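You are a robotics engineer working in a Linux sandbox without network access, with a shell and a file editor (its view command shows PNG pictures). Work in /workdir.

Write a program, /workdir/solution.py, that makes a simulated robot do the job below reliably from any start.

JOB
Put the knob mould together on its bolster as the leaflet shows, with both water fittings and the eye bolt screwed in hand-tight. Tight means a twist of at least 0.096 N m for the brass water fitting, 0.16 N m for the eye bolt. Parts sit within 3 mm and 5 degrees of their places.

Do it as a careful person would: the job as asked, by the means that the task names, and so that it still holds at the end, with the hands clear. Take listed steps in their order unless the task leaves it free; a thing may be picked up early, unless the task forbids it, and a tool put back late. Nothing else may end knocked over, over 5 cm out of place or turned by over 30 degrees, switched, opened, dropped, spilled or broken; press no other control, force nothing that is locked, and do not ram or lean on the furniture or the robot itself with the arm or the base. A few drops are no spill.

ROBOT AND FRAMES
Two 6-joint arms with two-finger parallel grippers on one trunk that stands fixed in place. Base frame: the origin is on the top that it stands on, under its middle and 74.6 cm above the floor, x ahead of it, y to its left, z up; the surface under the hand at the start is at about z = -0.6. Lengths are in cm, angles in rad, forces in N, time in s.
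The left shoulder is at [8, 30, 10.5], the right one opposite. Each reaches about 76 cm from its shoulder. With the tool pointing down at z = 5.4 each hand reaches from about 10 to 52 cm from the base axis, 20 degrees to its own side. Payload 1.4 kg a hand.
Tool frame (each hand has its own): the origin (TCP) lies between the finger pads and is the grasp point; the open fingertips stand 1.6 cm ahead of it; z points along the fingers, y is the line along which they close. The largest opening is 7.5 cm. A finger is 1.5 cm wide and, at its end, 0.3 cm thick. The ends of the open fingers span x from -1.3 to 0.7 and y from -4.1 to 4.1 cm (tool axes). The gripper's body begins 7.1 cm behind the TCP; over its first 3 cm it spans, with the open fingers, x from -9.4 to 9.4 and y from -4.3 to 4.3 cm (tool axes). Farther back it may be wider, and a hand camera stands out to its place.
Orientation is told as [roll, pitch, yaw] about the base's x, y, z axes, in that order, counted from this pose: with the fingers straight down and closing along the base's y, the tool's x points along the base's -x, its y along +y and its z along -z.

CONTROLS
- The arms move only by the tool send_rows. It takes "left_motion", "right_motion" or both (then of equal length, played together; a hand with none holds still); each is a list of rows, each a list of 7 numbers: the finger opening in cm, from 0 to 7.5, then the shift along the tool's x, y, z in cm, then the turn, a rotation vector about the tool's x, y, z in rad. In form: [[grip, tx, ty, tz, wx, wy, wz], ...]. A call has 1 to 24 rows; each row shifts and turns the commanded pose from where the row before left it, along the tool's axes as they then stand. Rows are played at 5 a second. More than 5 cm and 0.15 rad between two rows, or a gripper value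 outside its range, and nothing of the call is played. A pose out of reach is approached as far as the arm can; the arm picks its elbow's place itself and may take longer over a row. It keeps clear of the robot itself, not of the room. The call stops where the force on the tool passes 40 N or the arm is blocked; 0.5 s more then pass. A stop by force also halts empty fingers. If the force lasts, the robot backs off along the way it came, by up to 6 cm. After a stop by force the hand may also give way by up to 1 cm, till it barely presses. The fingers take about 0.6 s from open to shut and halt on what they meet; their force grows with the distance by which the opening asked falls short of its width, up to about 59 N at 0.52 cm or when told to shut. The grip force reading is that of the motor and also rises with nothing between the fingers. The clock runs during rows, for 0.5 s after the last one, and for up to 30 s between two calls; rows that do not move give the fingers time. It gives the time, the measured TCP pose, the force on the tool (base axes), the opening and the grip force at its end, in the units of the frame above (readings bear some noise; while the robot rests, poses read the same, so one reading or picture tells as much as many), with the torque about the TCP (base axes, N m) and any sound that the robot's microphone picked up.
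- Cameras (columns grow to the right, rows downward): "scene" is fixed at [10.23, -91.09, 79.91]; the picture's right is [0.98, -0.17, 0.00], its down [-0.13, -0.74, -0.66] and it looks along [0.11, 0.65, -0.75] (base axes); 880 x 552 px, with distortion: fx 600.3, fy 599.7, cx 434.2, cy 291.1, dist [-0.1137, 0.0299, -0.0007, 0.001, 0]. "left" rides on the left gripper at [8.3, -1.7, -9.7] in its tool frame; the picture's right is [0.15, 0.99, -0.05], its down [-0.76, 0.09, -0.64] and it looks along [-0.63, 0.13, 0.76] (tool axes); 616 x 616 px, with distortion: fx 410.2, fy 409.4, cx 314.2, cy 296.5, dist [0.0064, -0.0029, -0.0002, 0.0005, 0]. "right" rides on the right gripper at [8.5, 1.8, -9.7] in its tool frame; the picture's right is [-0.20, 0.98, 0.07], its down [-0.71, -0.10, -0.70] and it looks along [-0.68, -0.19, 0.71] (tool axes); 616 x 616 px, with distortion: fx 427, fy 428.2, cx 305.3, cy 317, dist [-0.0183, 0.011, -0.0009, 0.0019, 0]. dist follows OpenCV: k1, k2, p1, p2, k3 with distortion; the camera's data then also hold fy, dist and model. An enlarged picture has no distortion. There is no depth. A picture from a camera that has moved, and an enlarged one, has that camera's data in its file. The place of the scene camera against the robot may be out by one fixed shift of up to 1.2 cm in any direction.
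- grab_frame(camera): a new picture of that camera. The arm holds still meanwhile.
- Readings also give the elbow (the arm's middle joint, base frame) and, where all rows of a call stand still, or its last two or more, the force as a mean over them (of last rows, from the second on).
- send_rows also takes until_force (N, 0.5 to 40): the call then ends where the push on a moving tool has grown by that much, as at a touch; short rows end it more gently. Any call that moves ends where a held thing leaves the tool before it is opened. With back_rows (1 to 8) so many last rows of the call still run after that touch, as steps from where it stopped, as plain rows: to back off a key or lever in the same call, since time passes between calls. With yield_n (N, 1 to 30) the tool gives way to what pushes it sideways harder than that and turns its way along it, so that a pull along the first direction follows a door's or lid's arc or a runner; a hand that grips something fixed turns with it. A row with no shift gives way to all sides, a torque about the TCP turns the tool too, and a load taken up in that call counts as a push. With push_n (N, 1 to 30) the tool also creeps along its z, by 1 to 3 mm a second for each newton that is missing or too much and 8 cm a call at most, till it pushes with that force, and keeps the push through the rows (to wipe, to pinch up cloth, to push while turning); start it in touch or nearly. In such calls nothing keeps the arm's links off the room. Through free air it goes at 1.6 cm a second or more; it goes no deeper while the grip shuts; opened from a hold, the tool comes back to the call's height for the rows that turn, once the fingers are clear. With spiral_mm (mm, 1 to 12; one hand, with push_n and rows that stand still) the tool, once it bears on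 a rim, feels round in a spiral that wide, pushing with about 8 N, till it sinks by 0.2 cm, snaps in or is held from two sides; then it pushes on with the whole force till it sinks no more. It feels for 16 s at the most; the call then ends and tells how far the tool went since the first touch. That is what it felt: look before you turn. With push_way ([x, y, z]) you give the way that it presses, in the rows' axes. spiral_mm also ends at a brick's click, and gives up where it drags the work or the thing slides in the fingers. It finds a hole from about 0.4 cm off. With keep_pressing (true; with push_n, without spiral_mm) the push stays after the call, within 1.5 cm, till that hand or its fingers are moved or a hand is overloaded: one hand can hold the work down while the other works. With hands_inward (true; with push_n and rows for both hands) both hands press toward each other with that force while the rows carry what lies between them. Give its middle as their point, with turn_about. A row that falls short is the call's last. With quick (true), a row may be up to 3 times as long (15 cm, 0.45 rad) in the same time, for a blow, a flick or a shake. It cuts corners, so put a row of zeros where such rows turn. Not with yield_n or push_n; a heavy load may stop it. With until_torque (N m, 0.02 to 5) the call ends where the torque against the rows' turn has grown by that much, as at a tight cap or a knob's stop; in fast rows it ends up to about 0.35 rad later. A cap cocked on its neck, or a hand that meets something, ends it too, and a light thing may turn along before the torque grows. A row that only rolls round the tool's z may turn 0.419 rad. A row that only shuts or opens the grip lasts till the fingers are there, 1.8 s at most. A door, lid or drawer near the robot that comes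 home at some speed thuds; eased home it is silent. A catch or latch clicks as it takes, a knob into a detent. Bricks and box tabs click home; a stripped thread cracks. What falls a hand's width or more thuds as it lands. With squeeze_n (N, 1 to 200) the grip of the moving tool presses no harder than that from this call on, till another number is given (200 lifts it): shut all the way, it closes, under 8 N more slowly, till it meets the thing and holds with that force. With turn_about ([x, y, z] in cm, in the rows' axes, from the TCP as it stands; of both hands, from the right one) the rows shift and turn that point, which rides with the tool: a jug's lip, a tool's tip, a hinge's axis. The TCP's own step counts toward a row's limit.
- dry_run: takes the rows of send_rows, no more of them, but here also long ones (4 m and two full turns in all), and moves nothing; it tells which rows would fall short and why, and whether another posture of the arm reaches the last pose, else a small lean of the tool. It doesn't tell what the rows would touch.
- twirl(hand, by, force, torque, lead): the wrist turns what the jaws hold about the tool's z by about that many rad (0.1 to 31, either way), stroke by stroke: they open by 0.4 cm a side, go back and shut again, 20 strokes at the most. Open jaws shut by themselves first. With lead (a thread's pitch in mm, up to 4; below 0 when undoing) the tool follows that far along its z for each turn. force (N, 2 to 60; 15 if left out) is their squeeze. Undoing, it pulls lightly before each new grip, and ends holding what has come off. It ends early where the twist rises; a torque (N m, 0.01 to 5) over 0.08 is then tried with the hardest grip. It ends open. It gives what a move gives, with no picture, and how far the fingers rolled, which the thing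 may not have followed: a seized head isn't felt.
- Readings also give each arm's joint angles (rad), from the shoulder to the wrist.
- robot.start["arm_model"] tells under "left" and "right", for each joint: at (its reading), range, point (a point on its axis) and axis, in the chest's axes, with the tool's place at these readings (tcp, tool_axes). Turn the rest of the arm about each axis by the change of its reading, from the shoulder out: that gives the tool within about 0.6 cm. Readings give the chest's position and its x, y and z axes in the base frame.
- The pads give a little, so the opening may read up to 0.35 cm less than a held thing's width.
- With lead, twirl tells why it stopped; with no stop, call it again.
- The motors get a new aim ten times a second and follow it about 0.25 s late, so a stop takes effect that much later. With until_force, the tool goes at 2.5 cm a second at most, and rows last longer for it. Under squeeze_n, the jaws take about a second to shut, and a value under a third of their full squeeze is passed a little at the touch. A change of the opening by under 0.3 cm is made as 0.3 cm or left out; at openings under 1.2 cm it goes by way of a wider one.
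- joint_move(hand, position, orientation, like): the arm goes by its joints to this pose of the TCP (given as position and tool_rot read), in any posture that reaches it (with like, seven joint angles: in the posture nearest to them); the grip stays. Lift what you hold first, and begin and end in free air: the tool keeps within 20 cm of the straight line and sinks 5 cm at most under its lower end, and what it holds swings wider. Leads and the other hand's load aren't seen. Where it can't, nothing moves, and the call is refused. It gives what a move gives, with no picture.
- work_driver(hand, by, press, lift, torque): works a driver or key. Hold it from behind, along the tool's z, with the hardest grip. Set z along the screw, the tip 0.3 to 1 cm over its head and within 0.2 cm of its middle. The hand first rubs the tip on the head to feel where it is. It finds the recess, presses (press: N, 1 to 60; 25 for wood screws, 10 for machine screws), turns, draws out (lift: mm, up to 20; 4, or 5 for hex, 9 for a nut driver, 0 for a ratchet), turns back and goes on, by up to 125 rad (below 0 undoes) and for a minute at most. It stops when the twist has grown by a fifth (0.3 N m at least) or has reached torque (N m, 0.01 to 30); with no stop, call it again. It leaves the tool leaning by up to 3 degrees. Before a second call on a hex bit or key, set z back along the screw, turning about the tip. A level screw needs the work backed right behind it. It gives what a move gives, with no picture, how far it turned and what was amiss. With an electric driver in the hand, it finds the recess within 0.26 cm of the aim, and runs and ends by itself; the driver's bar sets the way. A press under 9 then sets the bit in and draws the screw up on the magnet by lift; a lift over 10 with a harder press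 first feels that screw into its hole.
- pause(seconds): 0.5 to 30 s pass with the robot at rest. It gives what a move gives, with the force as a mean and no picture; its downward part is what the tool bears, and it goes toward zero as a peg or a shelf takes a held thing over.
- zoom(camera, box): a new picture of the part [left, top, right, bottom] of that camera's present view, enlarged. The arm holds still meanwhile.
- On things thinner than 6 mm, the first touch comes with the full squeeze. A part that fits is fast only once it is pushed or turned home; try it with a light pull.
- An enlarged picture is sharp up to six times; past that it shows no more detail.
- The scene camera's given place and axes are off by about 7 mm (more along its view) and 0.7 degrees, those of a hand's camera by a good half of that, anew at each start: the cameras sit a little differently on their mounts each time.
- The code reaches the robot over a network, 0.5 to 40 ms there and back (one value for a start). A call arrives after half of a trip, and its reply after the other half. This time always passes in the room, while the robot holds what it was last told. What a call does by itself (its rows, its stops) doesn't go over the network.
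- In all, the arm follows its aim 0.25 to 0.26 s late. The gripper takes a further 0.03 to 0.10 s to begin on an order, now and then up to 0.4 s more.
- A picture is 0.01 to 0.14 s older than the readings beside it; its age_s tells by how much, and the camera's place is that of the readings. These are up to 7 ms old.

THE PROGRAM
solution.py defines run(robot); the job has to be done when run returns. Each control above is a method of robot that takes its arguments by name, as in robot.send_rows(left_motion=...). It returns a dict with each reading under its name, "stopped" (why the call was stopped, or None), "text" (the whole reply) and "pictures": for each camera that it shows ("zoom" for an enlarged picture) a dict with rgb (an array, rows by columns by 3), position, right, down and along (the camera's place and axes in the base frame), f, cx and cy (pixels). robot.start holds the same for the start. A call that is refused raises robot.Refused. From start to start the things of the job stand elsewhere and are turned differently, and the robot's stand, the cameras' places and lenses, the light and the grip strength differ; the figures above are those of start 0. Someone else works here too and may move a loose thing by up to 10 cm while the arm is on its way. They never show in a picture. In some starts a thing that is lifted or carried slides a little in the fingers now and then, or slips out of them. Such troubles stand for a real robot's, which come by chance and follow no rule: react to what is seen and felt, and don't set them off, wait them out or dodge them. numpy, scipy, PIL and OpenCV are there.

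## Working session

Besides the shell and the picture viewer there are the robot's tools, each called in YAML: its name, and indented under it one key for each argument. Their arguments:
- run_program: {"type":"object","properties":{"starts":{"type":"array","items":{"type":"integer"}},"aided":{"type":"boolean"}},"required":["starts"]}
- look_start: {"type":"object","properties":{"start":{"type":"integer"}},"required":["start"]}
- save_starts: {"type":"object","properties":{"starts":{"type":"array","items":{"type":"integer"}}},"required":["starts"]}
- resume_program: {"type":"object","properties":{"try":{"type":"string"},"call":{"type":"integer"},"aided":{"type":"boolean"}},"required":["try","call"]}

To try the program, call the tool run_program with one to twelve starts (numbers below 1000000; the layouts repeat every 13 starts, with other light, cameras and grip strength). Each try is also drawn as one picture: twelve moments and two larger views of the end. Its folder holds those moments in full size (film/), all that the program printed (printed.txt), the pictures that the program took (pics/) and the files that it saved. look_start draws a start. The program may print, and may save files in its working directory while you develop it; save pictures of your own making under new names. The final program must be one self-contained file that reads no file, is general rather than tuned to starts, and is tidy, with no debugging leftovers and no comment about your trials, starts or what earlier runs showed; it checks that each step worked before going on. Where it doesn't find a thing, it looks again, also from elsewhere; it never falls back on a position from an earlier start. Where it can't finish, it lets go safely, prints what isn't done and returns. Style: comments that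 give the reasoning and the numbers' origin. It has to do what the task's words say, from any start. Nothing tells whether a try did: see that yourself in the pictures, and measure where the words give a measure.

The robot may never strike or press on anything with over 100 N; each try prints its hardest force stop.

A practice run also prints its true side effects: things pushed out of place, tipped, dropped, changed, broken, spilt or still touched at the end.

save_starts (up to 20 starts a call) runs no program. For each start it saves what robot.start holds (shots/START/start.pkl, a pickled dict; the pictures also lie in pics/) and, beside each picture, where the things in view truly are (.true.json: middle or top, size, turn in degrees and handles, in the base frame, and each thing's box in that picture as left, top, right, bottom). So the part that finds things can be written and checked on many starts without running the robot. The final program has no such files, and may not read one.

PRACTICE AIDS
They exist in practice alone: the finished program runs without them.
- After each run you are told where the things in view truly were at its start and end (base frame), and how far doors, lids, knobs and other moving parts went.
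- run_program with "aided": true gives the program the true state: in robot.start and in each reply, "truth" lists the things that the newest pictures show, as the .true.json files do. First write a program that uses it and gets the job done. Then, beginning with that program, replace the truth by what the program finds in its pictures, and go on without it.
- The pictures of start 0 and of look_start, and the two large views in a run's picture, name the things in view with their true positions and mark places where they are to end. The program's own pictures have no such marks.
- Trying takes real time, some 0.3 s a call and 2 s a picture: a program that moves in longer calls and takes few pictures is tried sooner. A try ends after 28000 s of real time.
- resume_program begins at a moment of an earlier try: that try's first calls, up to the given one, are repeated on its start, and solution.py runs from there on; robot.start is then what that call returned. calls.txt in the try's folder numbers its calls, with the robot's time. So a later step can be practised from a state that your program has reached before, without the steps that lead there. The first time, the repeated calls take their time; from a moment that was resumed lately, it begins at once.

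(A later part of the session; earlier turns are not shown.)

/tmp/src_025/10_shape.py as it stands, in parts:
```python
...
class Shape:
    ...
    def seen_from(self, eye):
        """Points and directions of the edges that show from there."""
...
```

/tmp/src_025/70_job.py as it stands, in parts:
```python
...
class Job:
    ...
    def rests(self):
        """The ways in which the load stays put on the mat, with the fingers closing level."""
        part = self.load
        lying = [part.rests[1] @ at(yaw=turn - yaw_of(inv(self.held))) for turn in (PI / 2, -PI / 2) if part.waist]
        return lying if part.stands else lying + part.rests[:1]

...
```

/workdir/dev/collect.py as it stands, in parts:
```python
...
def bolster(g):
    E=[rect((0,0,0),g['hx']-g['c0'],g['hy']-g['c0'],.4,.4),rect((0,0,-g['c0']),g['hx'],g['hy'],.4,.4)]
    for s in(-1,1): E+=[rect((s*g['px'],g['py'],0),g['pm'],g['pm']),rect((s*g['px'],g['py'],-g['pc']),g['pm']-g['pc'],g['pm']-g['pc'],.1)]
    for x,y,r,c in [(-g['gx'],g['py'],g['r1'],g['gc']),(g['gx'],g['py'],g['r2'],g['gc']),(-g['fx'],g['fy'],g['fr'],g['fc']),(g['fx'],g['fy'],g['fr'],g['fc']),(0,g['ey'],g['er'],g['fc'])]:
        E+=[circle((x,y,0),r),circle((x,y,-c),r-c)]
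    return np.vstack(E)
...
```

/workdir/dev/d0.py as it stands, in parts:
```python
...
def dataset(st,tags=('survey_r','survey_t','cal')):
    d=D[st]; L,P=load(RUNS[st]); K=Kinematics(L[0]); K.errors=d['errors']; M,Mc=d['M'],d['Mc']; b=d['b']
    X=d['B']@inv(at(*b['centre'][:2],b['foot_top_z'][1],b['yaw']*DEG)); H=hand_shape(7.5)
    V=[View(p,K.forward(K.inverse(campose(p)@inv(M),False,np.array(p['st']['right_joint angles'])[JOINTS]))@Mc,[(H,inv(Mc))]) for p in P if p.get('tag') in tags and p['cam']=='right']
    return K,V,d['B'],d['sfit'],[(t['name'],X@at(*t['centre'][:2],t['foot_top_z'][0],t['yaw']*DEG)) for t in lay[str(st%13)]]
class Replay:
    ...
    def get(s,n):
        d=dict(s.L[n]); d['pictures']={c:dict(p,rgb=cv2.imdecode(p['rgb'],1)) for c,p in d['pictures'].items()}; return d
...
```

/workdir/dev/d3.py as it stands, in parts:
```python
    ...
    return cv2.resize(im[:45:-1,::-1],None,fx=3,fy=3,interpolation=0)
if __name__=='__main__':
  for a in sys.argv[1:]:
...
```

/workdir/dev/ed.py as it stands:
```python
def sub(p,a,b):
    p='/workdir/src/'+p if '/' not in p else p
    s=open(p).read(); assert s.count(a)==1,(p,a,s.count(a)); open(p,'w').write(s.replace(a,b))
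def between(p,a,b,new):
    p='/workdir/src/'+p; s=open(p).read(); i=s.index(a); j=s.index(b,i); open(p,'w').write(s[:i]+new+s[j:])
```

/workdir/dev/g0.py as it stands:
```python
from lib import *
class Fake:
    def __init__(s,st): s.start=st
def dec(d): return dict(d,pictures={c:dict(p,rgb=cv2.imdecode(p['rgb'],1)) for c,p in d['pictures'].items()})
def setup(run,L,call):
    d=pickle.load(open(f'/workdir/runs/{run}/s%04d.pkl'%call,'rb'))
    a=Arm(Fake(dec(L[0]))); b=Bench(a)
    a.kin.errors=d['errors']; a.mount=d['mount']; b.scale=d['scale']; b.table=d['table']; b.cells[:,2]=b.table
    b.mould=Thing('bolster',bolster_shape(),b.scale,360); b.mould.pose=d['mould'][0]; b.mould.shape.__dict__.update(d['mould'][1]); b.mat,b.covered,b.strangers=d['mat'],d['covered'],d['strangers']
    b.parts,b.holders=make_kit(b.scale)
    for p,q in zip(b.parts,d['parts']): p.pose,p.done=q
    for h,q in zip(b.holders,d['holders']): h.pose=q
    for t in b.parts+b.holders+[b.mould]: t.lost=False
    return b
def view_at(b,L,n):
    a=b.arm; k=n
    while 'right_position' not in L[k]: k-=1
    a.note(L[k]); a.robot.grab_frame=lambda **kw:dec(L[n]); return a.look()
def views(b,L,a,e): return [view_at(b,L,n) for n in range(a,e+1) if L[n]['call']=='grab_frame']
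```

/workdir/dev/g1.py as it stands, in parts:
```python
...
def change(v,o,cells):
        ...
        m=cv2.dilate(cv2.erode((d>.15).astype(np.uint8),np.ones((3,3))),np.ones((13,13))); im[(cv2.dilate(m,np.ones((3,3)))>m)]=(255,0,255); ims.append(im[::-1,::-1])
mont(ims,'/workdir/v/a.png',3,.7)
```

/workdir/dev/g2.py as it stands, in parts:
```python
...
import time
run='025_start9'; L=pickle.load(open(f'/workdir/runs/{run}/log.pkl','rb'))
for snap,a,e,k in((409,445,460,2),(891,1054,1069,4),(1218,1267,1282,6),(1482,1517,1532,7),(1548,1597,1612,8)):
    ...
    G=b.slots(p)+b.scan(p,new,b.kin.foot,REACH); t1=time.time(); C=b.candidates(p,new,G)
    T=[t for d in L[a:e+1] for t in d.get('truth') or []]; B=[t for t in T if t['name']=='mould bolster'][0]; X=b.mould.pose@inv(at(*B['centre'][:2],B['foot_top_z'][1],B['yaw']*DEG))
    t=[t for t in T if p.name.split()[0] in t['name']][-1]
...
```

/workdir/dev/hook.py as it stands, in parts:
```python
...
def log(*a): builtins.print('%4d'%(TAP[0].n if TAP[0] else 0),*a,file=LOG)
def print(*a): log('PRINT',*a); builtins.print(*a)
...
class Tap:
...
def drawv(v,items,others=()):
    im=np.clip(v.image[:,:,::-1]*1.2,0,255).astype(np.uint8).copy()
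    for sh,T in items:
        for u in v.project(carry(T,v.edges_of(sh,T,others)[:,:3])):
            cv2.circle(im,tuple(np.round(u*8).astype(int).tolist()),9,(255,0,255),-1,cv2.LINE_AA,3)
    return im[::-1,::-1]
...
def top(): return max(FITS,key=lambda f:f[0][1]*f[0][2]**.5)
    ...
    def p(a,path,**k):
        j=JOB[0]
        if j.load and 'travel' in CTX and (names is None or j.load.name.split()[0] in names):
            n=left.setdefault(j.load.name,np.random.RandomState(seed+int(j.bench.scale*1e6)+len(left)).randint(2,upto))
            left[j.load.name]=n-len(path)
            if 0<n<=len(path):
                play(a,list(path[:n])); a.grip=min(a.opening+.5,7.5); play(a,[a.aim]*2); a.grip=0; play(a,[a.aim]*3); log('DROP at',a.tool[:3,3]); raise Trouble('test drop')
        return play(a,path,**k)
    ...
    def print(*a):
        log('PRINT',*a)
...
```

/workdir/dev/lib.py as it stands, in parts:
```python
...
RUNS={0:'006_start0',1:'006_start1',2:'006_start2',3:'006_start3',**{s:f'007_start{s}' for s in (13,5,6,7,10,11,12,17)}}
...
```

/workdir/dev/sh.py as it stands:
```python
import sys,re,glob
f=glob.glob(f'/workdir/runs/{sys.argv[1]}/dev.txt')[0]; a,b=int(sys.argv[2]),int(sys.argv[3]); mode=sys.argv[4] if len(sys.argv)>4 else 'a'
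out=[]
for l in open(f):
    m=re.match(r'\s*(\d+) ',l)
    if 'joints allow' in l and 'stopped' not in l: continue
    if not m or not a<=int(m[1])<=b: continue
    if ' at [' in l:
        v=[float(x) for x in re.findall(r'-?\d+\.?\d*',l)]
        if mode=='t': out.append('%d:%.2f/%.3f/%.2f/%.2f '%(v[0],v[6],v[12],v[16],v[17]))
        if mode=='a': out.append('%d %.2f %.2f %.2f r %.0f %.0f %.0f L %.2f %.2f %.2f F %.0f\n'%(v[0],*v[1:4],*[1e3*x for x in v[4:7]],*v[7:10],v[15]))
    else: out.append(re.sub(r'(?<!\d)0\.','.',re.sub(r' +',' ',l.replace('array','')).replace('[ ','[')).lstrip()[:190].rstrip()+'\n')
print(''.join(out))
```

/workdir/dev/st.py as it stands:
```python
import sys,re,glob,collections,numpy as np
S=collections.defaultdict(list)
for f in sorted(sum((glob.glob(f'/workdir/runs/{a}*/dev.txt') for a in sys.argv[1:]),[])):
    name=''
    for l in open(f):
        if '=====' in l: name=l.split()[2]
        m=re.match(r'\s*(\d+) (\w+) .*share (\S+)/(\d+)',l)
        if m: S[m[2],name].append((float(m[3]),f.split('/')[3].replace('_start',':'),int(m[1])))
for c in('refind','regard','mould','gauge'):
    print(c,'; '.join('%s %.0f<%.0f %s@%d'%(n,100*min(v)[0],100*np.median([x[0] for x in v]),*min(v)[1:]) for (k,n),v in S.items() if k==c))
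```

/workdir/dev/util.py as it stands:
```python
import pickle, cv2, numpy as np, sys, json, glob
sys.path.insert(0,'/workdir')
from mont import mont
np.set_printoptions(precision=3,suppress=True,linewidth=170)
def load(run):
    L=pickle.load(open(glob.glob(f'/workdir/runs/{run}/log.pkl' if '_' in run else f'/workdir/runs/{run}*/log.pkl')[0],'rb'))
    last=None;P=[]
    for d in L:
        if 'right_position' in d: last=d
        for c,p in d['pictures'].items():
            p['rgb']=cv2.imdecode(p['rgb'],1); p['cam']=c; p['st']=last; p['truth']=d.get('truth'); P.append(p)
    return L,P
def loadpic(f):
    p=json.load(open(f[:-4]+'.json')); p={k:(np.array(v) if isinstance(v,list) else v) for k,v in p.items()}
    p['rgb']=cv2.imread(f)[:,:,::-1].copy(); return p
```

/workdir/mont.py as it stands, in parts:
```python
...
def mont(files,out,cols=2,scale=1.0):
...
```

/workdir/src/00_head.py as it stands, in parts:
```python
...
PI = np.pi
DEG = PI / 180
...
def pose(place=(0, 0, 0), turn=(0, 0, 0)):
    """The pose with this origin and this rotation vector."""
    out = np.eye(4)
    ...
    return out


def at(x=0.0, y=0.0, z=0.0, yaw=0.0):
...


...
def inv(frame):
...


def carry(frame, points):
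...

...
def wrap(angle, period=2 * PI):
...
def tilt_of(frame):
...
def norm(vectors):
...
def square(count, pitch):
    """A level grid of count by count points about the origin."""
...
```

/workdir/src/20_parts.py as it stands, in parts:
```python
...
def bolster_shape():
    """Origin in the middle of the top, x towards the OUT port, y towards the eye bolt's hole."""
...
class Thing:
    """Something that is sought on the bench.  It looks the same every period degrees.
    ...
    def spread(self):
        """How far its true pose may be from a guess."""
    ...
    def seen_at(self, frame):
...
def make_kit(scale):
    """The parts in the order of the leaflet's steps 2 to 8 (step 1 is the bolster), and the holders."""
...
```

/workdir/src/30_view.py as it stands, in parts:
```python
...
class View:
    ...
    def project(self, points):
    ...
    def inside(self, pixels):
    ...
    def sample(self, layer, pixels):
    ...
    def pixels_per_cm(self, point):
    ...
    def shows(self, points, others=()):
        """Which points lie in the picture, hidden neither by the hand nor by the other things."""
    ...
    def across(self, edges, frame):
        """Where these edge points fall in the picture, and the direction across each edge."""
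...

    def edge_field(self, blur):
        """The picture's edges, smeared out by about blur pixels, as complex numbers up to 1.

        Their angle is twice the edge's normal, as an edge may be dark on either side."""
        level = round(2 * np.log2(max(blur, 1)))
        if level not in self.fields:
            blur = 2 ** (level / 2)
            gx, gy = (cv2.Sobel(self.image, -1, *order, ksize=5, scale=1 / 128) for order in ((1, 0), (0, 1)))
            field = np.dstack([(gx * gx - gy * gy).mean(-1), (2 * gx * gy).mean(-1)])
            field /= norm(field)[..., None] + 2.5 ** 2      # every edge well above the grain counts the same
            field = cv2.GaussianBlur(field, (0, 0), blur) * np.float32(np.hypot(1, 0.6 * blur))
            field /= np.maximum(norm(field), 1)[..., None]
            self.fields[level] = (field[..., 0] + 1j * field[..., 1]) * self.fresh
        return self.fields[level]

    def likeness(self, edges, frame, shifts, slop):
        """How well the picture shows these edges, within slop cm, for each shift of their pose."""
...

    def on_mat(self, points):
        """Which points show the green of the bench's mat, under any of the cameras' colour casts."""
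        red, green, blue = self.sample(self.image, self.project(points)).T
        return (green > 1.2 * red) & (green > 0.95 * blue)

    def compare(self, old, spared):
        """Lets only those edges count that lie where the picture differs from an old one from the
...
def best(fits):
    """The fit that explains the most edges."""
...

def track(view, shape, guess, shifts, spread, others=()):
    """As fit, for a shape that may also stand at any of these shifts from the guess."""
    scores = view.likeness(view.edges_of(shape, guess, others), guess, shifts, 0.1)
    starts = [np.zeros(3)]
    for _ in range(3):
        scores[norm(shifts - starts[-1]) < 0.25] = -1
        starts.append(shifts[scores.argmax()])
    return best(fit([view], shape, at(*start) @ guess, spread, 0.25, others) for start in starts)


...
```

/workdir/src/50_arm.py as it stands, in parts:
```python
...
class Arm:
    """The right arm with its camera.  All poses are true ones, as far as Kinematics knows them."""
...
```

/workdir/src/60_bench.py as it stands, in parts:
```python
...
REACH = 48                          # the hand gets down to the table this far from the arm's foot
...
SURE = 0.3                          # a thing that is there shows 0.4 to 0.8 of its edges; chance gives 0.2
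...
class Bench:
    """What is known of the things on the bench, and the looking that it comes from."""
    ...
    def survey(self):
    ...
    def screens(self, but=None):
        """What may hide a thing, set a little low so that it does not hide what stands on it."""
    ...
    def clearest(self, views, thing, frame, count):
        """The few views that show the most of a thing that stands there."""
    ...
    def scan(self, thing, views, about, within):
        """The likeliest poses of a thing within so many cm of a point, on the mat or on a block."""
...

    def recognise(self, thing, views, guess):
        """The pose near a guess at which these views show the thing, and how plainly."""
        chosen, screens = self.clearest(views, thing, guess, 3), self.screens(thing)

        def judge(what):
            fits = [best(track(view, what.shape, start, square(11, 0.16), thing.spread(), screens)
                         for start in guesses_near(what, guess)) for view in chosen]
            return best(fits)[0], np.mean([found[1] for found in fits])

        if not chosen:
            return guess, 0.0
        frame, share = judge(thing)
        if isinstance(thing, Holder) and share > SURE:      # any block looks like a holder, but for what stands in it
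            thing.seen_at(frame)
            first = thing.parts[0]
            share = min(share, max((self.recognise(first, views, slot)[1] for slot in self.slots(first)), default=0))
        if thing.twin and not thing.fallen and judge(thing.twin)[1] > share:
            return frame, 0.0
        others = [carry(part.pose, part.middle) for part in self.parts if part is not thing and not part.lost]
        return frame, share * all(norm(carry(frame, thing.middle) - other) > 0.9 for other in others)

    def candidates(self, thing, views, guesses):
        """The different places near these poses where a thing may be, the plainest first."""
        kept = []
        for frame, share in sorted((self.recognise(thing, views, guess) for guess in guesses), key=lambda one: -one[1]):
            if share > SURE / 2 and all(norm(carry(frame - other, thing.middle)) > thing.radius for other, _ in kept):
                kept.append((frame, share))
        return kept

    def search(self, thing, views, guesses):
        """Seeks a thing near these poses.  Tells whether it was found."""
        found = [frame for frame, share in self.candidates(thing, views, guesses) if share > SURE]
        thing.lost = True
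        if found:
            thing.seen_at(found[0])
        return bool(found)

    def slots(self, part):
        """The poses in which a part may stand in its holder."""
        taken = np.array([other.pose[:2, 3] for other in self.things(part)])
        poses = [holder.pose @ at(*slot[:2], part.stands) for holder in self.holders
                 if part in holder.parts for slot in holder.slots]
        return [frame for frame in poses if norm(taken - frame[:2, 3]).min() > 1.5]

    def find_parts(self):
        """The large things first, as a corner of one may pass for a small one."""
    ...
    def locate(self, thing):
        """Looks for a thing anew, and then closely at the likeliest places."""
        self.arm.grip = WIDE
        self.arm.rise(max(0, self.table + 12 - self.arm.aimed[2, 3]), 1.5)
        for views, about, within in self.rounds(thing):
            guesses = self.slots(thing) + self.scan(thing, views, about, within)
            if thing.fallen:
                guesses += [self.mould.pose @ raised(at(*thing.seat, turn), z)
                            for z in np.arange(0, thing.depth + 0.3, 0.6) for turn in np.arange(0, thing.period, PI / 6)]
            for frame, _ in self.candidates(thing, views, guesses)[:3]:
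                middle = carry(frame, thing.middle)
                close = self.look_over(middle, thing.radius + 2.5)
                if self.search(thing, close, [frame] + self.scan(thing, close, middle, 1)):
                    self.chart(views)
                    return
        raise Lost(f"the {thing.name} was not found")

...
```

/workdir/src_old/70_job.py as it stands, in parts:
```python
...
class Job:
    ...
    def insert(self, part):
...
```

```bash
cd /workdir/dev; cat > g3.py <<'E'
from g0 import *
run='025_start9'; L=pickle.load(open(f'/workdir/runs/{run}/log.pkl','rb')); ims=[]
for snap,a,e,k in((409,445,460,2),(1218,1267,1282,6),(1548,1597,1612,8)):
    b=setup(run,L,snap); old=views(b,L,135,150); new=views(b,L,a,e); p=b.parts[k]; p.home=p.pose; p.lost=p.fallen=True
    for q in b.parts[:k]: q.lost=not q.done
    for v,o in zip(new,old): v.compare(o,carry(p.home,1.1*p.corners))
    G=b.scan(p,new,b.kin.foot,REACH); C=b.candidates(p,new,G)
    T=[t for d in L[a:e+1] for t in d.get('truth') or []]; B=[t for t in T if t['name']=='mould bolster'][0]; X=b.mould.pose@inv(at(*B['centre'][:2],B['foot_top_z'][1],B['yaw']*DEG))
    t=[t for t in T if p.name.split()[0] in t['name']][-1]; c=carry(X,t['centre']); print(c)
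    for g in G[:6]: print('  ',carry(g,p.middle),round(tilt_of(g)/DEG),[new.index(v) for v in b.clearest(new,p,g,3)])
    V=b.clearest(new,p,at(*c[:2],c[2]-p.middle[2]),3); print([new.index(v) for v in V])
    for v in (V*3)[:3]:
        im=drawv(v,[(p.shape,C[0][0])],2,1.3); im[cv2.resize(v.fresh,None,fx=2,fy=2)==0]//=2
        u=np.clip(v.project(c)*2,160,1232-160).astype(int); ims.append(im[u[1]-160:u[1]+160,u[0]-160:u[0]+160][::-1,::-1])
mont(ims,'/workdir/v/a.png',3,1)
E
python g3.py
```

```text
[ 45.136 -31.676   0.118]
   [ 44.004 -31.791   1.392] 45 [4]
   [ 41.219 -30.995   5.106] 45 [4]
   [ 44.8   -32.189   0.696] 68 [4]
   [ 41.219 -30.995   5.106] 45 [4]
   [ 44.402 -31.791   1.392] 45 [4]
   [ 44.402 -31.791   1.392] 45 [4]
[4]
[ 28.513 -12.695   2.414]
   [29.142 -6.858  2.197] 22 [7]
   [28.709 -7.291  3.986] 22 [7]
   [28.709 -7.291  3.986] 22 [7]
   [28.277 -7.291  3.986] 22 [7]
   [29.142 -6.858  2.197] 22 [7]
   [29.142 -6.858  2.197] 22 [7]
[7, 5, 6]
[ 35.242 -36.227   3.832]
   [ 33.276 -38.721   4.576] 112 [4, 3]
   [ 12.865 -63.584   0.661] 90 [0, 2]
   [ 29.936 -30.928   4.353] 68 [4]
   [ 29.565 -29.814   4.966] 45 [4]
   [ 28.451 -30.186   5.325] 22 [4]
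   [ 11.381 -61.358   1.098] 45 [0, 2]
[3, 4]
```

View /workdir/v/a.png

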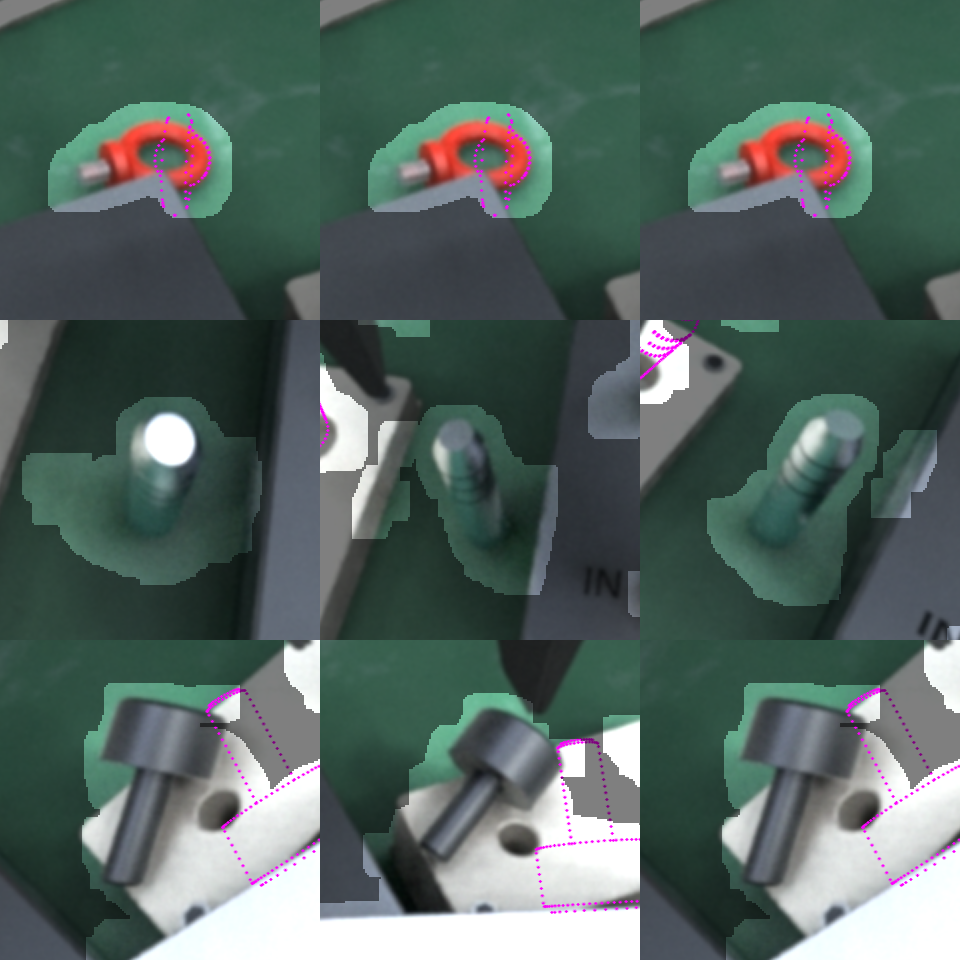

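```bash
cd /workdir/dev; cat > g4.py <<'E'
from g0 import *
run='025_start9'; L=pickle.load(open(f'/workdir/runs/{run}/log.pkl','rb')); ims=[]
for snap,a,e,k,rest,h,vs in((409,445,460,2,1,0,[4,3]),(1218,1267,1282,6,0,0,[7,5,6]),(1548,1597,1612,8,4,3.1,[3,4])):
    b=setup(run,L,snap); old=views(b,L,135,150); new=views(b,L,a,e); p=b.parts[k]; p.home=p.pose; p.lost=p.fallen=True
    for q in b.parts[:k]: q.lost=not q.done
    for v,o in zip(new,old): v.compare(o,carry(p.home,1.1*p.corners))
    T=[t for d in L[a:e+1] for t in d.get('truth') or []]; B=[t for t in T if t['name']=='mould bolster'][0]; X=b.mould.pose@inv(at(*B['centre'][:2],B['foot_top_z'][1],B['yaw']*DEG))
    t=[t for t in T if p.name.split()[0] in t['name']][-1]; c=carry(X,t['centre']); print(p.name,c,p.radius)
    sh=square(12,.14*p.radius)
    for i in vs:
        v=new[i]; R=[]
        for yaw in np.arange(0,6.2,.2):
            f=at(*c[:2],b.table+h*b.scale,yaw)@p.rests[rest]; E=p.shape.seen_from(carry(inv(f),v.eye[:3,3])); s=v.likeness(E,f,sh,p.radius/10); R.append((s.max(),len(E),at(*sh[s.argmax()])@f))
        s,n,f=max(R,key=lambda r:r[0]); r=track(v,p.shape,f,square(11,.16),p.spread(),b.screens(p))
        print('  ',i,'%.2f'%s,n,carry(f,p.middle),'fit %.2f %d'%r[1:],carry(r[0],p.middle))
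E
python g4.py
```

```text
eye bolt [ 45.136 -31.676   0.118] 2.842512517914167
   4 0.41 169 [ 45.733 -32.671   0.043] fit 0.21 143 [ 45.05  -32.472   0.268]
   3 0.40 168 [ 45.335 -32.671   0.043] fit 0.15 140 [ 45.481 -32.361   0.054]
thin pillar [ 28.513 -12.695   2.414] 3.089717440968701
   7 0.52 219 [ 28.729 -12.479   2.207] fit 0.33 213 [ 28.563 -12.687   2.646]
   5 0.27 222 [ 28.296 -12.479   2.207] fit 0.36 222 [ 28.344 -12.504   2.333]
   6 0.21 220 [ 30.459 -13.776   2.207] fit 0.13 183 [ 29.774 -14.138   2.097]
sprue bush [ 35.242 -36.227   3.832] 2.6507031745032434
   3 0.37 209 [ 33.572 -37.155   3.79 ] fit 0.23 170 [ 33.435 -37.134   4.001]
   4 0.41 202 [ 33.201 -38.268   3.79 ] fit 0.22 202 [ 33.546 -38.234   3.603]
```

```bash
cd /workdir/dev; cat >> g4.py <<'E'
        if i in vs[:2]:
            im=drawv(v,[(p.shape,f)],2,1.3); F=v.edge_field(p.radius/10*v.pixels_per_cm(c)); hs=cv2.cvtColor(np.dstack([(np.angle(F)+PI)/2/PI*179,F.real*0+255,abs(F)*255]).astype(np.uint8),cv2.COLOR_HSV2BGR)
            u=np.clip(v.project(c)*2,130,1232-130).astype(int)
            for x in im,cv2.resize(hs,None,fx=2,fy=2): ims.append(x[u[1]-130:u[1]+130,u[0]-130:u[0]+130][::-1,::-1])
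mont(ims,'/workdir/v/a.png',4,1)
E
python g4.py >/dev/null
```

```text
(no output)
```

View /workdir/v/a.png

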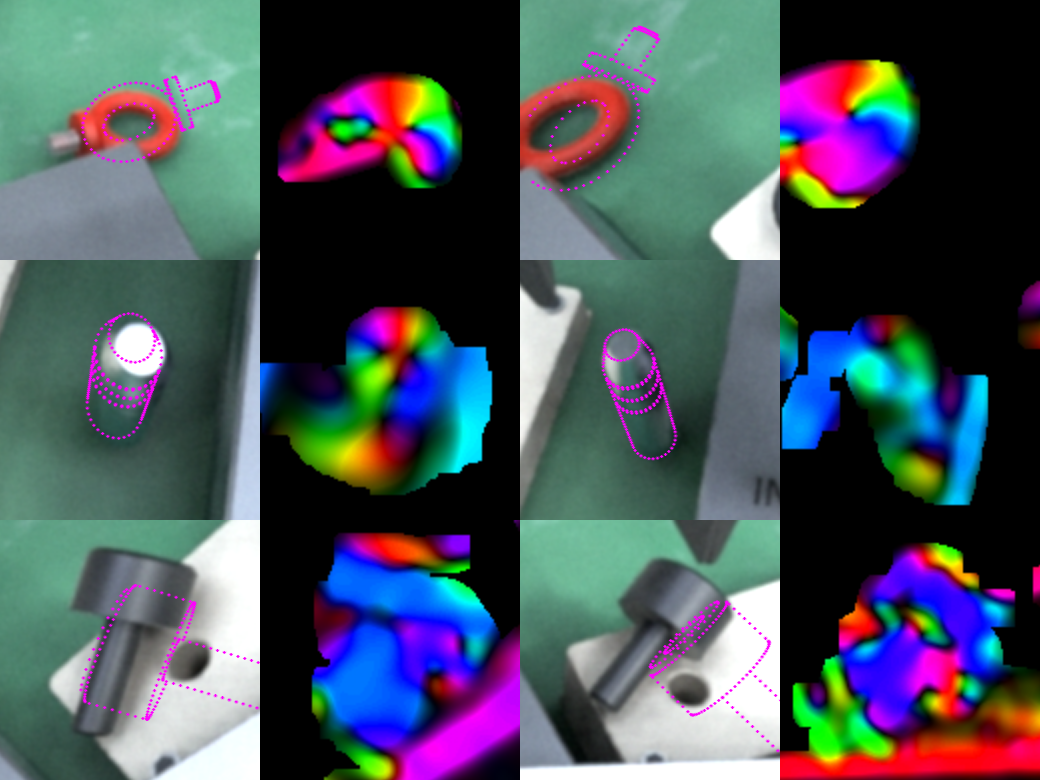

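```bash
cd /workdir/dev; cat > g5.py <<'E'
from g0 import *
import re
KEY=lambda n:{'IN':'brass','OUT':'brass'}.get(n.split()[0],n.split()[0])
out=[]
for run in('025_start9','025_start2'):
    L=pickle.load(open(f'/workdir/runs/{run}/log.pkl','rb')); snap=None; drop=False
    for l in open(f'/workdir/runs/{run}/dev.txt'):
        w=l.split()
        if w[1:2]==['=====']: snap=int(w[0]); drop=False
        if w[1:2]==['DROP']: drop=True
        if w[1:2]==['LOCATE'] and drop:
            drop=False; n=int(w[0]); name=' '.join(w[2:]); e=n+11
            while L[e+2]['call']=='grab_frame' and e<n+26: e+=2
            T=[t for d in L[n:e+1] for t in d.get('truth') or [] if KEY(name) in t['name']]
            if not T: continue
            t=max(T,key=lambda t:t['tilt']); B=[t for t in L[0]['truth'] if t['name']=='mould bolster'][0]
            out.append(dict(run=run,snap=snap,name=name,L=[L[0]]+L[n:e+1],t=t,B=B)); print(run,name,n,e,t['centre'],t['tilt'])
    del L
pickle.dump(out,open('g5.pkl','wb'))
E
python g5.py
```

```text
025_start9 OUT water fitting 109 120 [33.1, -20.9, 2.4] 46
025_start9 eye bolt 433 460 [46.0, -30.7, 0.4] 101
025_start9 oblong core 941 952 [31.3, -11.0, 1.1] 90
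025_start9 thick pillar 1158 1169 [32.1, -12.7, 2.9] 0
025_start9 thin pillar 1241 1252 [29.3, -11.9, 2.5] 0
025_start9 cavity plate 1505 1532 [29.0, -35.4, 3.7] 20
025_start9 sprue bush 1570 1581 [36.3, -35.7, 4.0] 71
025_start9 locating ring 1678 1689 [35.5, -33.2, 4.5] 14
025_start2 IN water fitting 58 69 [18.9, -17.7, 0.7] 90
025_start2 OUT water fitting 253 280 [18.4, -17.7, 0.7] 90
025_start2 eye bolt 1049 1060 [34.2, -32.9, 2.4] 0
025_start2 round core 1130 1141 [35.5, 4.8, 1.3] 90
025_start2 oblong core 1284 1295 [30.9, -21.3, 5.3] 62
025_start2 thick pillar 1539 1566 [34.4, -8.4, 0.6] 90
025_start2 thin pillar 2587 2598 [23.1, -11.0, 1.4] 70
```

```bash
cd /workdir/dev; cat > g6.py <<'E'
from g0 import *
import time
def cases():
    for c in pickle.load(open('g5.pkl','rb')):
        L=c['L']; b=setup(c['run'],L,c['snap']); V=views(b,L,2,len(L)-1); p=[p for p in b.parts if p.name==c['name']][0]; p.home=p.pose; p.lost=p.fallen=True
        for q in b.parts[:b.parts.index(p)]: q.lost=not q.done
        B=c['B']; X=b.mould.pose@inv(at(*B['centre'][:2],B['foot_top_z'][1],B['yaw']*DEG))
        if c['name'].startswith('OUT') and c['run'][-1]=='2': continue
        yield b,V,p,carry(X,c['t']['centre']),c['t']['tilt']
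def crop(v,p,f,c):
    im=drawv(v,[(p.shape,f)],2,1.3); h=130 if p.radius<5 else 300; u=np.clip(v.project(c)*2,h,1232-h).astype(int)
    return cv2.resize(im[u[1]-h:u[1]+h,u[0]-h:u[0]+h][::-1,::-1],(200,200),interpolation=cv2.INTER_AREA)
if __name__=='__main__':
    ims=[]
    for b,V,p,c,tilt in cases():
        t0=time.time(); G=b.scan(p,V,c+(.7,.5,0),1); C=b.candidates(p,V,G)
        print('%-8s %3d %.0fs'%(p.name[:8],tilt,time.time()-t0),*['| d %.1f tilt %3.0f sh %.2f'%(norm(carry(f,p.middle)-c),tilt_of(f)/DEG,s) for f,s in C[:2]])
        if C: ims.append(crop(b.clearest(V,p,C[0][0],1)[0],p,C[0][0],c))
    mont(ims,'/workdir/v/a.png',7,1)
E
python g6.py > /tmp/o1.txt; cp -r ../src /tmp/src_pre; cd ..; cat > /tmp/e.py <<'E'
import sys; sys.path.insert(0,'dev')
from ed import *
between('30_view.py','    def edge_field(','    def on_mat(','''    def edge_field(self, slop):
        """For each of 12 directions, how well each pixel lies within slop pixels of an edge that runs so."""
        level = round(2 * np.log2(max(slop, 1)))
        if level not in self.fields:
            slop = 2 ** (level / 2)
            image = cv2.GaussianBlur(self.image, (0, 0), 0.2 * slop)
            gx, gy = (cv2.Sobel(image, -1, *order, scale=1 / 8) for order in ((1, 0), (0, 1)))
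            slope = np.sqrt(((gx + 1j * gy) ** 2).mean(-1))     # squared, as an edge may be dark on either side
            thin = cv2.Canny(np.int16(10 * slope.real), np.int16(10 * slope.imag), 15, 30, L2gradient=True) > 0
            layers = []
            for direction in np.arange(12) * PI / 12:
                along = thin & (np.abs(wrap(np.angle(slope) - direction, PI)) < 0.3)
                near = np.exp(-(cv2.distanceTransform(np.uint8(~along), cv2.DIST_L2, 3) / slop) ** 2)
                layers.append((near - 0.5 * cv2.blur(near, (int(10 * slop),) * 2)) * self.fresh)    # less in clutter
            self.fields[level] = np.array(layers, np.float16)
        return self.fields[level]

    def likeness(self, edges, frame, shifts, slop):
        """How well the picture shows these edges, within slop cm, for each shift of their pose."""
        edges = edges[::len(edges) // 100 + 1]
        directions = np.round(np.angle(self.across(edges, frame)[1] @ (1, 1j)) * 12 / PI).astype(int) % 12
        pixels = self.project(carry(frame, edges[:, :3]) + shifts[:, None])
        column, row = np.moveaxis(np.clip(pixels.round(), 0, self.size - 1).astype(int), -1, 0)
        field = self.edge_field(slop * self.pixels_per_cm(frame[:3, 3]))
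        return (field[directions, row, column] * self.inside(pixels)).sum(1, dtype=float) / max(len(edges), 1)

''')
E
python /tmp/e.py; cd dev; python g6.py > /tmp/o2.txt; paste <(cut -c1-42 /tmp/o1.txt) <(cut -c13- /tmp/o2.txt)
```

```text
OUT wate  46 16s | d 1.8 tilt  90 sh 0.28 	 20s | d 1.8 tilt  90 sh 0.28 | d 2.9 tilt  46 sh 0.19
eye bolt 101 17s | d 2.7 tilt  25 sh 0.23 	 27s | d 0.6 tilt  99 sh 0.48 | d 2.5 tilt  22 sh 0.24
oblong c  90 21s | d 0.4 tilt  90 sh 0.40 	 27s | d 0.4 tilt  90 sh 0.39 | d 4.9 tilt  22 sh 0.23
thick pi   0 10s | d 0.3 tilt   2 sh 0.32 	 16s | d 0.3 tilt   2 sh 0.31 | d 6.7 tilt  20 sh 0.24
thin pil   0 9s | d 6.2 tilt 144 sh 0.37 |	 16s | d 6.2 tilt 144 sh 0.38 | d 0.2 tilt   2 sh 0.31
cavity p  20 25s | d 0.3 tilt  19 sh 0.32 	 35s | d 2.8 tilt  18 sh 0.18
sprue bu  71 10s | d 2.0 tilt  68 sh 0.23 	 16s | d 0.4 tilt  71 sh 0.44 | d 2.9 tilt 112 sh 0.22
locating  14 5s | d 0.3 tilt  14 sh 0.61 |	 10s | d 0.3 tilt  14 sh 0.60 | d 3.4 tilt  37 sh 0.31
IN water  90 16s | d 4.0 tilt  71 sh 0.33 	 21s | d 0.1 tilt  90 sh 0.46 | d 1.8 tilt 108 sh 0.25
eye bolt   0 19s | d 0.2 tilt   0 sh 0.62 	 26s | d 0.2 tilt   0 sh 0.62 | d 3.0 tilt  21 sh 0.25
round co  90 10s | d 0.3 tilt  90 sh 0.59 	 12s | d 0.3 tilt  90 sh 0.59 | d 3.4 tilt 136 sh 0.20
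oblong c  62 18s | d 0.1 tilt  62 sh 0.58 	 21s | d 0.1 tilt  62 sh 0.62 | d 3.4 tilt  67 sh 0.27
thick pi  90 9s | d 9.4 tilt 130 sh 0.45 |	 15s | d 9.7 tilt  45 sh 0.46 | d 0.5 tilt  91 sh 0.31
thin pil  70 10s | d 5.8 tilt  19 sh 0.30 	 16s | d 0.7 tilt  71 sh 0.56 | d 4.3 tilt 139 sh 0.25
```

```bash
cd /workdir; python dev/sh.py 025_start9 1169 1200 n | grep -E "refind|regard"; python dev/sh.py 025_start9 1427 1460 n | grep -E "refind|regard"; python dev/sh.py 025_start2 1566 1800 n | grep -E "refind|regard" | head -12; python dev/st.py 021
```

```text
1171 refind True [-.118 -.309 .073 . . -.001] share .48/191
1173 refind True [.08 -.027 .01 . . -.035] share .53/187
1180 regard [.123 .001 -.212 -.003 .003 .003] share .62/137 op 1.59
1184 regard [.006 -.012 .004 .002 .001 .001] share .70/137 op 1.59
1189 regard [.003 .004 -.004 -. . . ] share .71/136 op 1.59
1431 refind True [-.362 -.082 .193 . . .013] share .47/213
1434 refind True [-.151 -.01 .022 . . -.003] share .50/202
1444 regard [.136 -.027 -.129 .002 . .001] share .63/119 op 1.24
1448 regard [-.005 .003 -. -.001 -.001 .001] share .77/118 op 1.24
1454 regard [.005 .001 .008 -. .002 . ] share .73/118 op 1.24
1569 refind False [. . . . . .] share .13/194
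1599 refind False [. . . . . .] share .15/186
1629 refind False [. . . . . .] share .14/192
1659 refind False [. . . . . .] share .17/200
1692 refind False [. . . . . .] share .14/196
1738 refind False [. . . . . .] share .12/188
1768 refind False [. . . . . .] share .17/198
1798 refind False [. . . . . .] share .15/198
refind IN 60<65 021:0@36; OUT 61<65 021:0@203; eye 57<67 021:0@477; round 44<57 021:0@682; oblong 26<68 021:0@734; thick 50<70 021:8@712; thin 72<76 021:0@842; cavity 51<52 021:0@889; sprue 58<66 021:3@811; locating 71<76 021:3@859
regard IN 51<56 021:3@50; OUT 46<55 021:3@171; eye 58<68 021:8@323; round 54<66 021:3@509; oblong 61<70 021:10@667; thick 31<76 021:10@761; thin 75<82 021:3@718; cavity 50<59 021:0@912; sprue 57<64 021:3@820; locating 60<77 021:0@1014
mould IN 50<72 021:0@198; OUT 55<61 021:0@422; eye 52<68 021:0@677; round 51<57 021:0@697; oblong 53<56 021:3@576; thick 54<57 021:0@809; thin 52<56 021:0@856; cavity 41<52 021:0@946; sprue 40<48 021:0@969; locating 43<45 021:3@903
gauge IN 42<54 021:3@128; OUT 44<53 021:0@423; eye 23<59 021:10@415; round 64<74 021:0@729; oblong 62<72 021:0@789; thick 53<60 021:0@838; thin 65<67 021:0@885; cavity 41<48 021:0@947; sprue 56<63 021:0@993; locating 72<75 021:0@1042
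```

View /workdir/v/a.png

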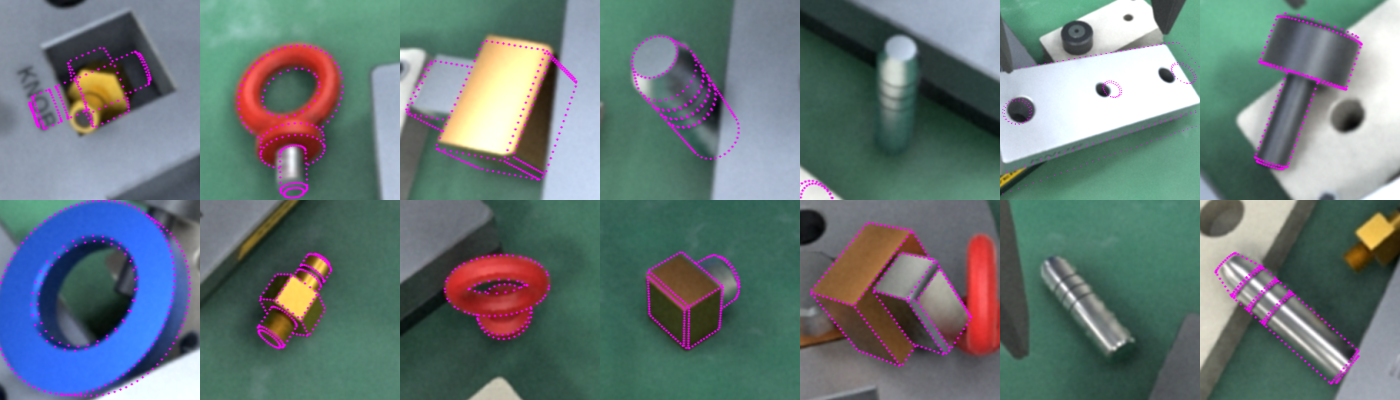

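```bash
cd /workdir; cat > /tmp/e.py <<'E'
import sys; sys.path.insert(0,'dev')
from ed import *
sub('30_view.py','def track(view, shape, guess, shifts, spread, others=()):','def track(view, shape, guess, shifts, spread, others=(), reach=0.25):')
sub('30_view.py','spread, 0.25, others) for start','spread, reach, others) for start')
between('60_bench.py','    def recognise(','    def slots(','''    def recognise(self, thing, views, guess):
        """The pose near a guess at which these views show the thing, and how plainly."""
        chosen, screens = self.clearest(views, thing, guess, 3), self.screens(thing)

        def judge(what, near, reach):
            fits = [best(track(view, what.shape, start, square(11, 0.16), thing.spread(), screens, reach)
                         for start in guesses_near(what, near)) for view in chosen]
            return best(fits)[0], np.mean([found[1] for found in fits])

        if not chosen:
            return guess, 0.0
        frame, share = judge(thing, guess, max(0.25, thing.radius / 10))
        if share > SURE / 2:        # what one view has found helps the others
            frame, share = judge(thing, frame, 0.25)
        if isinstance(thing, Holder) and share > SURE:      # any block looks like a holder, but for what stands in it
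            thing.seen_at(frame)
            first = thing.parts[0]
            share = min(share, max((self.recognise(first, views, slot)[1] for slot in self.slots(first)), default=0))
        if thing.twin and not thing.fallen and judge(thing.twin, frame, 0.25)[1] > share:
            return frame, 0.0
        others = [carry(part.pose, part.middle) for part in self.parts if part is not thing and not part.lost]
        return frame, share * all(norm(carry(frame, thing.middle) - other) > 0.9 for other in others)

    def novel(self, thing, frame, views):
        """Whether a thing that stands so would be where these views show a change."""
        points, screens = carry(frame, thing.shape.edges[::5, :3]), self.screens(thing)
        fresh = np.concatenate([view.sample(view.fresh, view.project(points[view.shows(points, screens)])) for view in views])
        return fresh.sum() >= 0.7 * len(fresh)

    def candidates(self, thing, views, guesses, least=SURE, compared=()):
        """The different places near these poses where a thing may be, the plainest first."""
        kept = []
        for frame, share in sorted((self.recognise(thing, views, guess) for guess in guesses), key=lambda one: -one[1]):
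            apart = all(norm(carry(frame - other, thing.middle)) > thing.radius for other in kept)
            if share > least and apart and self.novel(thing, frame, compared or views):
                kept.append(frame)
        return kept

    def search(self, thing, views, guesses, compared=()):
        """Seeks a thing near these poses.  Tells whether it was found."""
        found = self.candidates(thing, views, guesses, SURE, compared)
        thing.lost = True
        if found:
            thing.seen_at(found[0])
        return bool(found)

''')
sub('60_bench.py','for frame, _ in self.candidates(thing, views, guesses)[:3]:','for frame in self.candidates(thing, views, guesses, SURE / 2)[:3]:')
sub('60_bench.py','self.scan(thing, close, middle, 1)):','self.scan(thing, close, middle, 1), views):')
E
python /tmp/e.py; cd dev; python - <<'E'
s=open('g6.py').read()
s=s.replace("C=b.candidates(p,V,G)","C=sorted((b.recognise(p,V,g) for g in G),key=lambda r:-r[1]); C=[[r for r in C if (norm(carry(r[0],p.middle)-c)<1.5)==k][:1] for k in(True,False)]; C=C[0]+C[1]")
open('g6.py','w').write(s)
E
python g6.py > /tmp/o2.txt & 
python d3.py 021_start0 021_start3 021_start10 020_start7 020_start9 2>&1 | tail -8; wait; cat /tmp/o2.txt
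```

```text
021_start0 93s squar 52/27 WRONG 2.7 0.01, long  61/28, IN wa 52/46, OUT w 45/25, eye b 59/0, round 54/29, oblon 47/24, thick 48/0, thin  39/0, cavit 45/25, sprue 64/23, locat 71/18, 
LOCATE square holder LOCATE IN water fitting LOCATE OUT water fitting LOCATE thick pillar LOCATE thin pillar 021_start3 85s squar 26/26 WRONG 80.2 0.52, long  62/29, eye b 65/0, round 52/26, oblon 58/21, cavit 55/21, sprue 70/29, locat 67/15, 
LOCATE round core 021_start10 90s squar 60/29, long  64/26, IN wa 60/59, OUT w 59/26, eye b 67/0, oblon 66/31, thick 49/0, thin  47/0, cavit 51/33, sprue 70/20, locat 79/24, 
020_start7 93s squar 61/36, long  66/29, IN wa 61/59, OUT w 59/25, eye b 69/0, round 61/21, oblon 61/28, thick 49/0, thin  53/0, cavit 47/22, sprue 78/25 WRONG 0.6 0.00, locat 79/21 WRONG 0.7 0.00, 
020_start9 91s squar 54/29, long  58/25, IN wa 54/49, OUT w 49/23, eye b 53/0 WRONG 0.7 0.02, round 51/18, oblon 57/32, thick 37/0, thin  43/0, cavit 49/27, sprue 58/21 WRONG 0.8 0.00, locat 65/18, 
OUT wate  46 31s | d 2.0 tilt  94 sh 0.28
eye bolt 101 31s | d 0.6 tilt  99 sh 0.49 | d 2.1 tilt  23 sh 0.25
oblong c  90 33s | d 0.3 tilt  91 sh 0.40 | d 3.9 tilt 118 sh 0.23
thick pi   0 19s | d 1.1 tilt  28 sh 0.33 | d 4.1 tilt  24 sh 0.25
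thin pil   0 20s | d 0.6 tilt  27 sh 0.38 | d 6.1 tilt 144 sh 0.37
cavity p  20 48s | d 0.3 tilt  20 sh 0.39 | d 5.8 tilt  21 sh 0.22
sprue bu  71 18s | d 0.4 tilt  71 sh 0.44 | d 3.0 tilt 112 sh 0.23
locating  14 12s | d 0.3 tilt  14 sh 0.61 | d 3.1 tilt  38 sh 0.32
IN water  90 32s | d 0.1 tilt  90 sh 0.46 | d 1.8 tilt 103 sh 0.31
eye bolt   0 35s | d 0.2 tilt   0 sh 0.62 | d 3.1 tilt  22 sh 0.24
round co  90 15s | d 0.3 tilt  90 sh 0.60 | d 1.5 tilt  91 sh 0.42
oblong c  62 33s | d 0.1 tilt  62 sh 0.57 | d 1.6 tilt 117 sh 0.44
thick pi  90 20s | d 0.6 tilt  90 sh 0.32 | d 9.2 tilt  45 sh 0.41
thin pil  70 21s | d 0.7 tilt  72 sh 0.56 | d 2.5 tilt  27 sh 0.30
```

```bash
cd /workdir/dev; cat > h0.py <<'E'
# caches survey views with true poses
from d3 import *
for a in sys.argv[1:]:
    if '_' in a:
        r=Replay(a); be=Bench(Arm(r)); Bench.find_parts=lambda s:0; be.survey(); b=[t for t in r.start['truth'] if t['name']=='mould bolster'][0]
        X=be.bolster@inv(at(*b['centre'][:2],b['foot_top_z'][1],b['yaw']*DEG)); TR=[(t['name'],X@at(*t['centre'][:2],t['foot_top_z'][0],t['yaw']*DEG)) for d in r.L[:36] for t in d.get('truth') or []]
    else:
        K,V,B,s,TR=dataset(int(a)); be=Bench(type('A',(),dict(kin=K))); be.views=V; be.scale=s; be.table=B[2,3]-3.5*s; be.mould=Thing('b',bolster_shape(),s,360); be.mould.seen_at(B)
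    pickle.dump(dict(V=[dict(v.__dict__,image=v.image.astype(np.float16),hand=[(h.__dict__,f) for h,f in v.hand],fields={}) for v in be.views],kin=be.kin.__dict__,scale=be.scale,table=be.table,B=be.mould.pose,TR=TR),open(f'/workdir/v/sv_{a}.pkl','wb'))
E
cat > h1.py <<'E'
from lib import *
import time
def obj(c,d): o=c.__new__(c); o.__dict__.update(d); return o
KEY=lambda n:{'IN':'brass','OUT':'brass'}.get(n.split()[0],n.split()[0])
def bench(a):
    d=pickle.load(open(f'/workdir/v/sv_{a}.pkl','rb')); be=Bench(type('A',(),dict(kin=obj(Kinematics,d['kin'])))); s=be.scale=d['scale']; be.table=d['table']
    be.views=[obj(View,dict(v,image=v['image'].astype(np.float32),hand=[(obj(Shape,h),f) for h,f in v['hand']])) for v in d['V']]
    be.mould=Thing('b',bolster_shape(),s,360); be.mould.seen_at(d['B']); be.parts,be.holders=make_kit(s); be.cells[:,2]=be.table
    return be,d['TR']
def true_of(be,TR,p):
    U={}
    for n,t in TR: U[(n,tuple(np.round(t[:2,3]/2)) if 'brass' in n else 0)]=t
    if p in be.holders:
        T=np.array([t[:2,3] for n,t in TR if any(KEY(q.name) in n for q in p.parts)]); return [(T.min(0)+T.max(0))/2]
    return [t[:2,3] for n,t in TR if KEY(p.name) in n]
if __name__=='__main__':
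    _s=Bench.scan; _r=Bench.recognise; REC=[]
    def rec(s,th,*a): r=_r(s,th,*a); REC.append((th,*r)); return r
    def scan(s,th,*a):
        G=_s(s,th,*a); th.rank=[i for i,g in enumerate(G) if norm(np.array(true_of(s,TR,th))-g[:2,3]).min()<1.3]; return G
    Bench.scan=scan; Bench.recognise=rec; Bench.locate=lambda s,t:0
    for a in sys.argv[1:]:
        t0=time.time(); be,TR=bench(a); be.find_parts(); o=[]
        for p in be.holders+be.parts:
            if p.lost: o.append(p.name[:4]+' LOST'+str(getattr(p,'rank',''))); continue
            d=norm(np.array(true_of(be,TR,p))-p.pose[:2,3]).min(); R=[r for r in REC if r[0] is p]
            o.append('%s%s %.0f%s'%(p.name[:2],getattr(p,'rank','')[:1],100*max(r[2] for r in R),' WRONG %.1f'%d if d>.9 else ''))
        print(a,'%.0fs'%(time.time()-t0),' '.join(o),flush=True); REC.clear()
E
sed -i 's/H=hand_shape(7.5)/H=fingers_shape(7.5).add(BODY)/' d0.py; python -c "
from d0 import *
print(sorted(D),RUNS)"; python h0.py 021_start0 021_start3 021_start10 020_start7 020_start9 025_start9 2>&1 | tail -3
```

```text
[0, 1, 2, 3, 5, 6, 7, 10, 11, 12, 13, 17] {0: '006_start0', 1: '006_start1', 2: '006_start2', 3: '006_start3', 13: '007_start13', 5: '007_start5', 6: '007_start6', 7: '007_start7', 10: '007_start10', 11: '007_start11', 12: '007_start12', 17: '007_start17'}
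```

```bash
cd /workdir/dev; python h0.py 1 2 5 6 11 12 13 17 2>&1 | tail -3; cd ..; cat > /tmp/e.py <<'E'
import sys; sys.path.insert(0,'dev')
from ed import *
sub('30_view.py','near - 0.5 * cv2.blur(near, (int(10 * slop),) * 2)','near - 0.9 * cv2.blur(near, (int(14 * slop),) * 2)')
sub('60_bench.py','''            return best(fits)[0], np.mean([found[1] for found in fits])
''','''            top = best(fits)[0]
            return top, np.mean([found[1] * (norm(found[0][:3, 2] - top[:3, 2]) < 0.2) for found in fits])
''')
sub('60_bench.py','if share > SURE / 2:        #','if share > SURE / 3:        #')
E
python /tmp/e.py; cd dev; export OMP_NUM_THREADS=1 OPENBLAS_NUM_THREADS=1; python h1.py 021_start0 021_start3 020_start9 > /tmp/o1.txt 2>&1 & python h1.py 021_start10 020_start7 025_start9; wait; cat /tmp/o1.txt
```

```text
021_start10 82s sq[0] 60 lo[0] 64 IN 60 OU 58 ey 68 roun LOST[] ob[0] 66 th 49 th 47 ca[0] 51 sp 70 lo[0] 79
020_start7 80s sq[0] 61 lo[0] 66 IN 61 OU 59 ey 69 ro[0] 61 ob[0] 61 th 49 th 54 ca[0] 47 sp 78 lo[0] 79
025_start9 75s sq[0] 54 lo[0] 55 IN 54 OU 48 ey 53 ro[0] 53 ob[0] 57 th 42 th 44 ca[0] 48 sp 55 lo[0] 65
021_start0 80s sq[0] 52 lo[0] 61 IN 52 OU 46 ey 59 ro[0] 54 ob[0] 47 th 49 th 39 ca[0] 45 sp 64 lo[0] 71
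021_start3 88s sq[9] 65 lo[0] 62 IN 65 OU 59 ey 65 ro[0] 52 ob[0] 58 th 43 th 47 ca[0] 55 sp 70 lo[0] 67
020_start9 79s sq[0] 54 lo[0] 58 IN 54 OU 49 ey 54 ro[0] 51 ob[0] 57 th 37 th 44 ca[0] 49 sp 58 lo[0] 66
```

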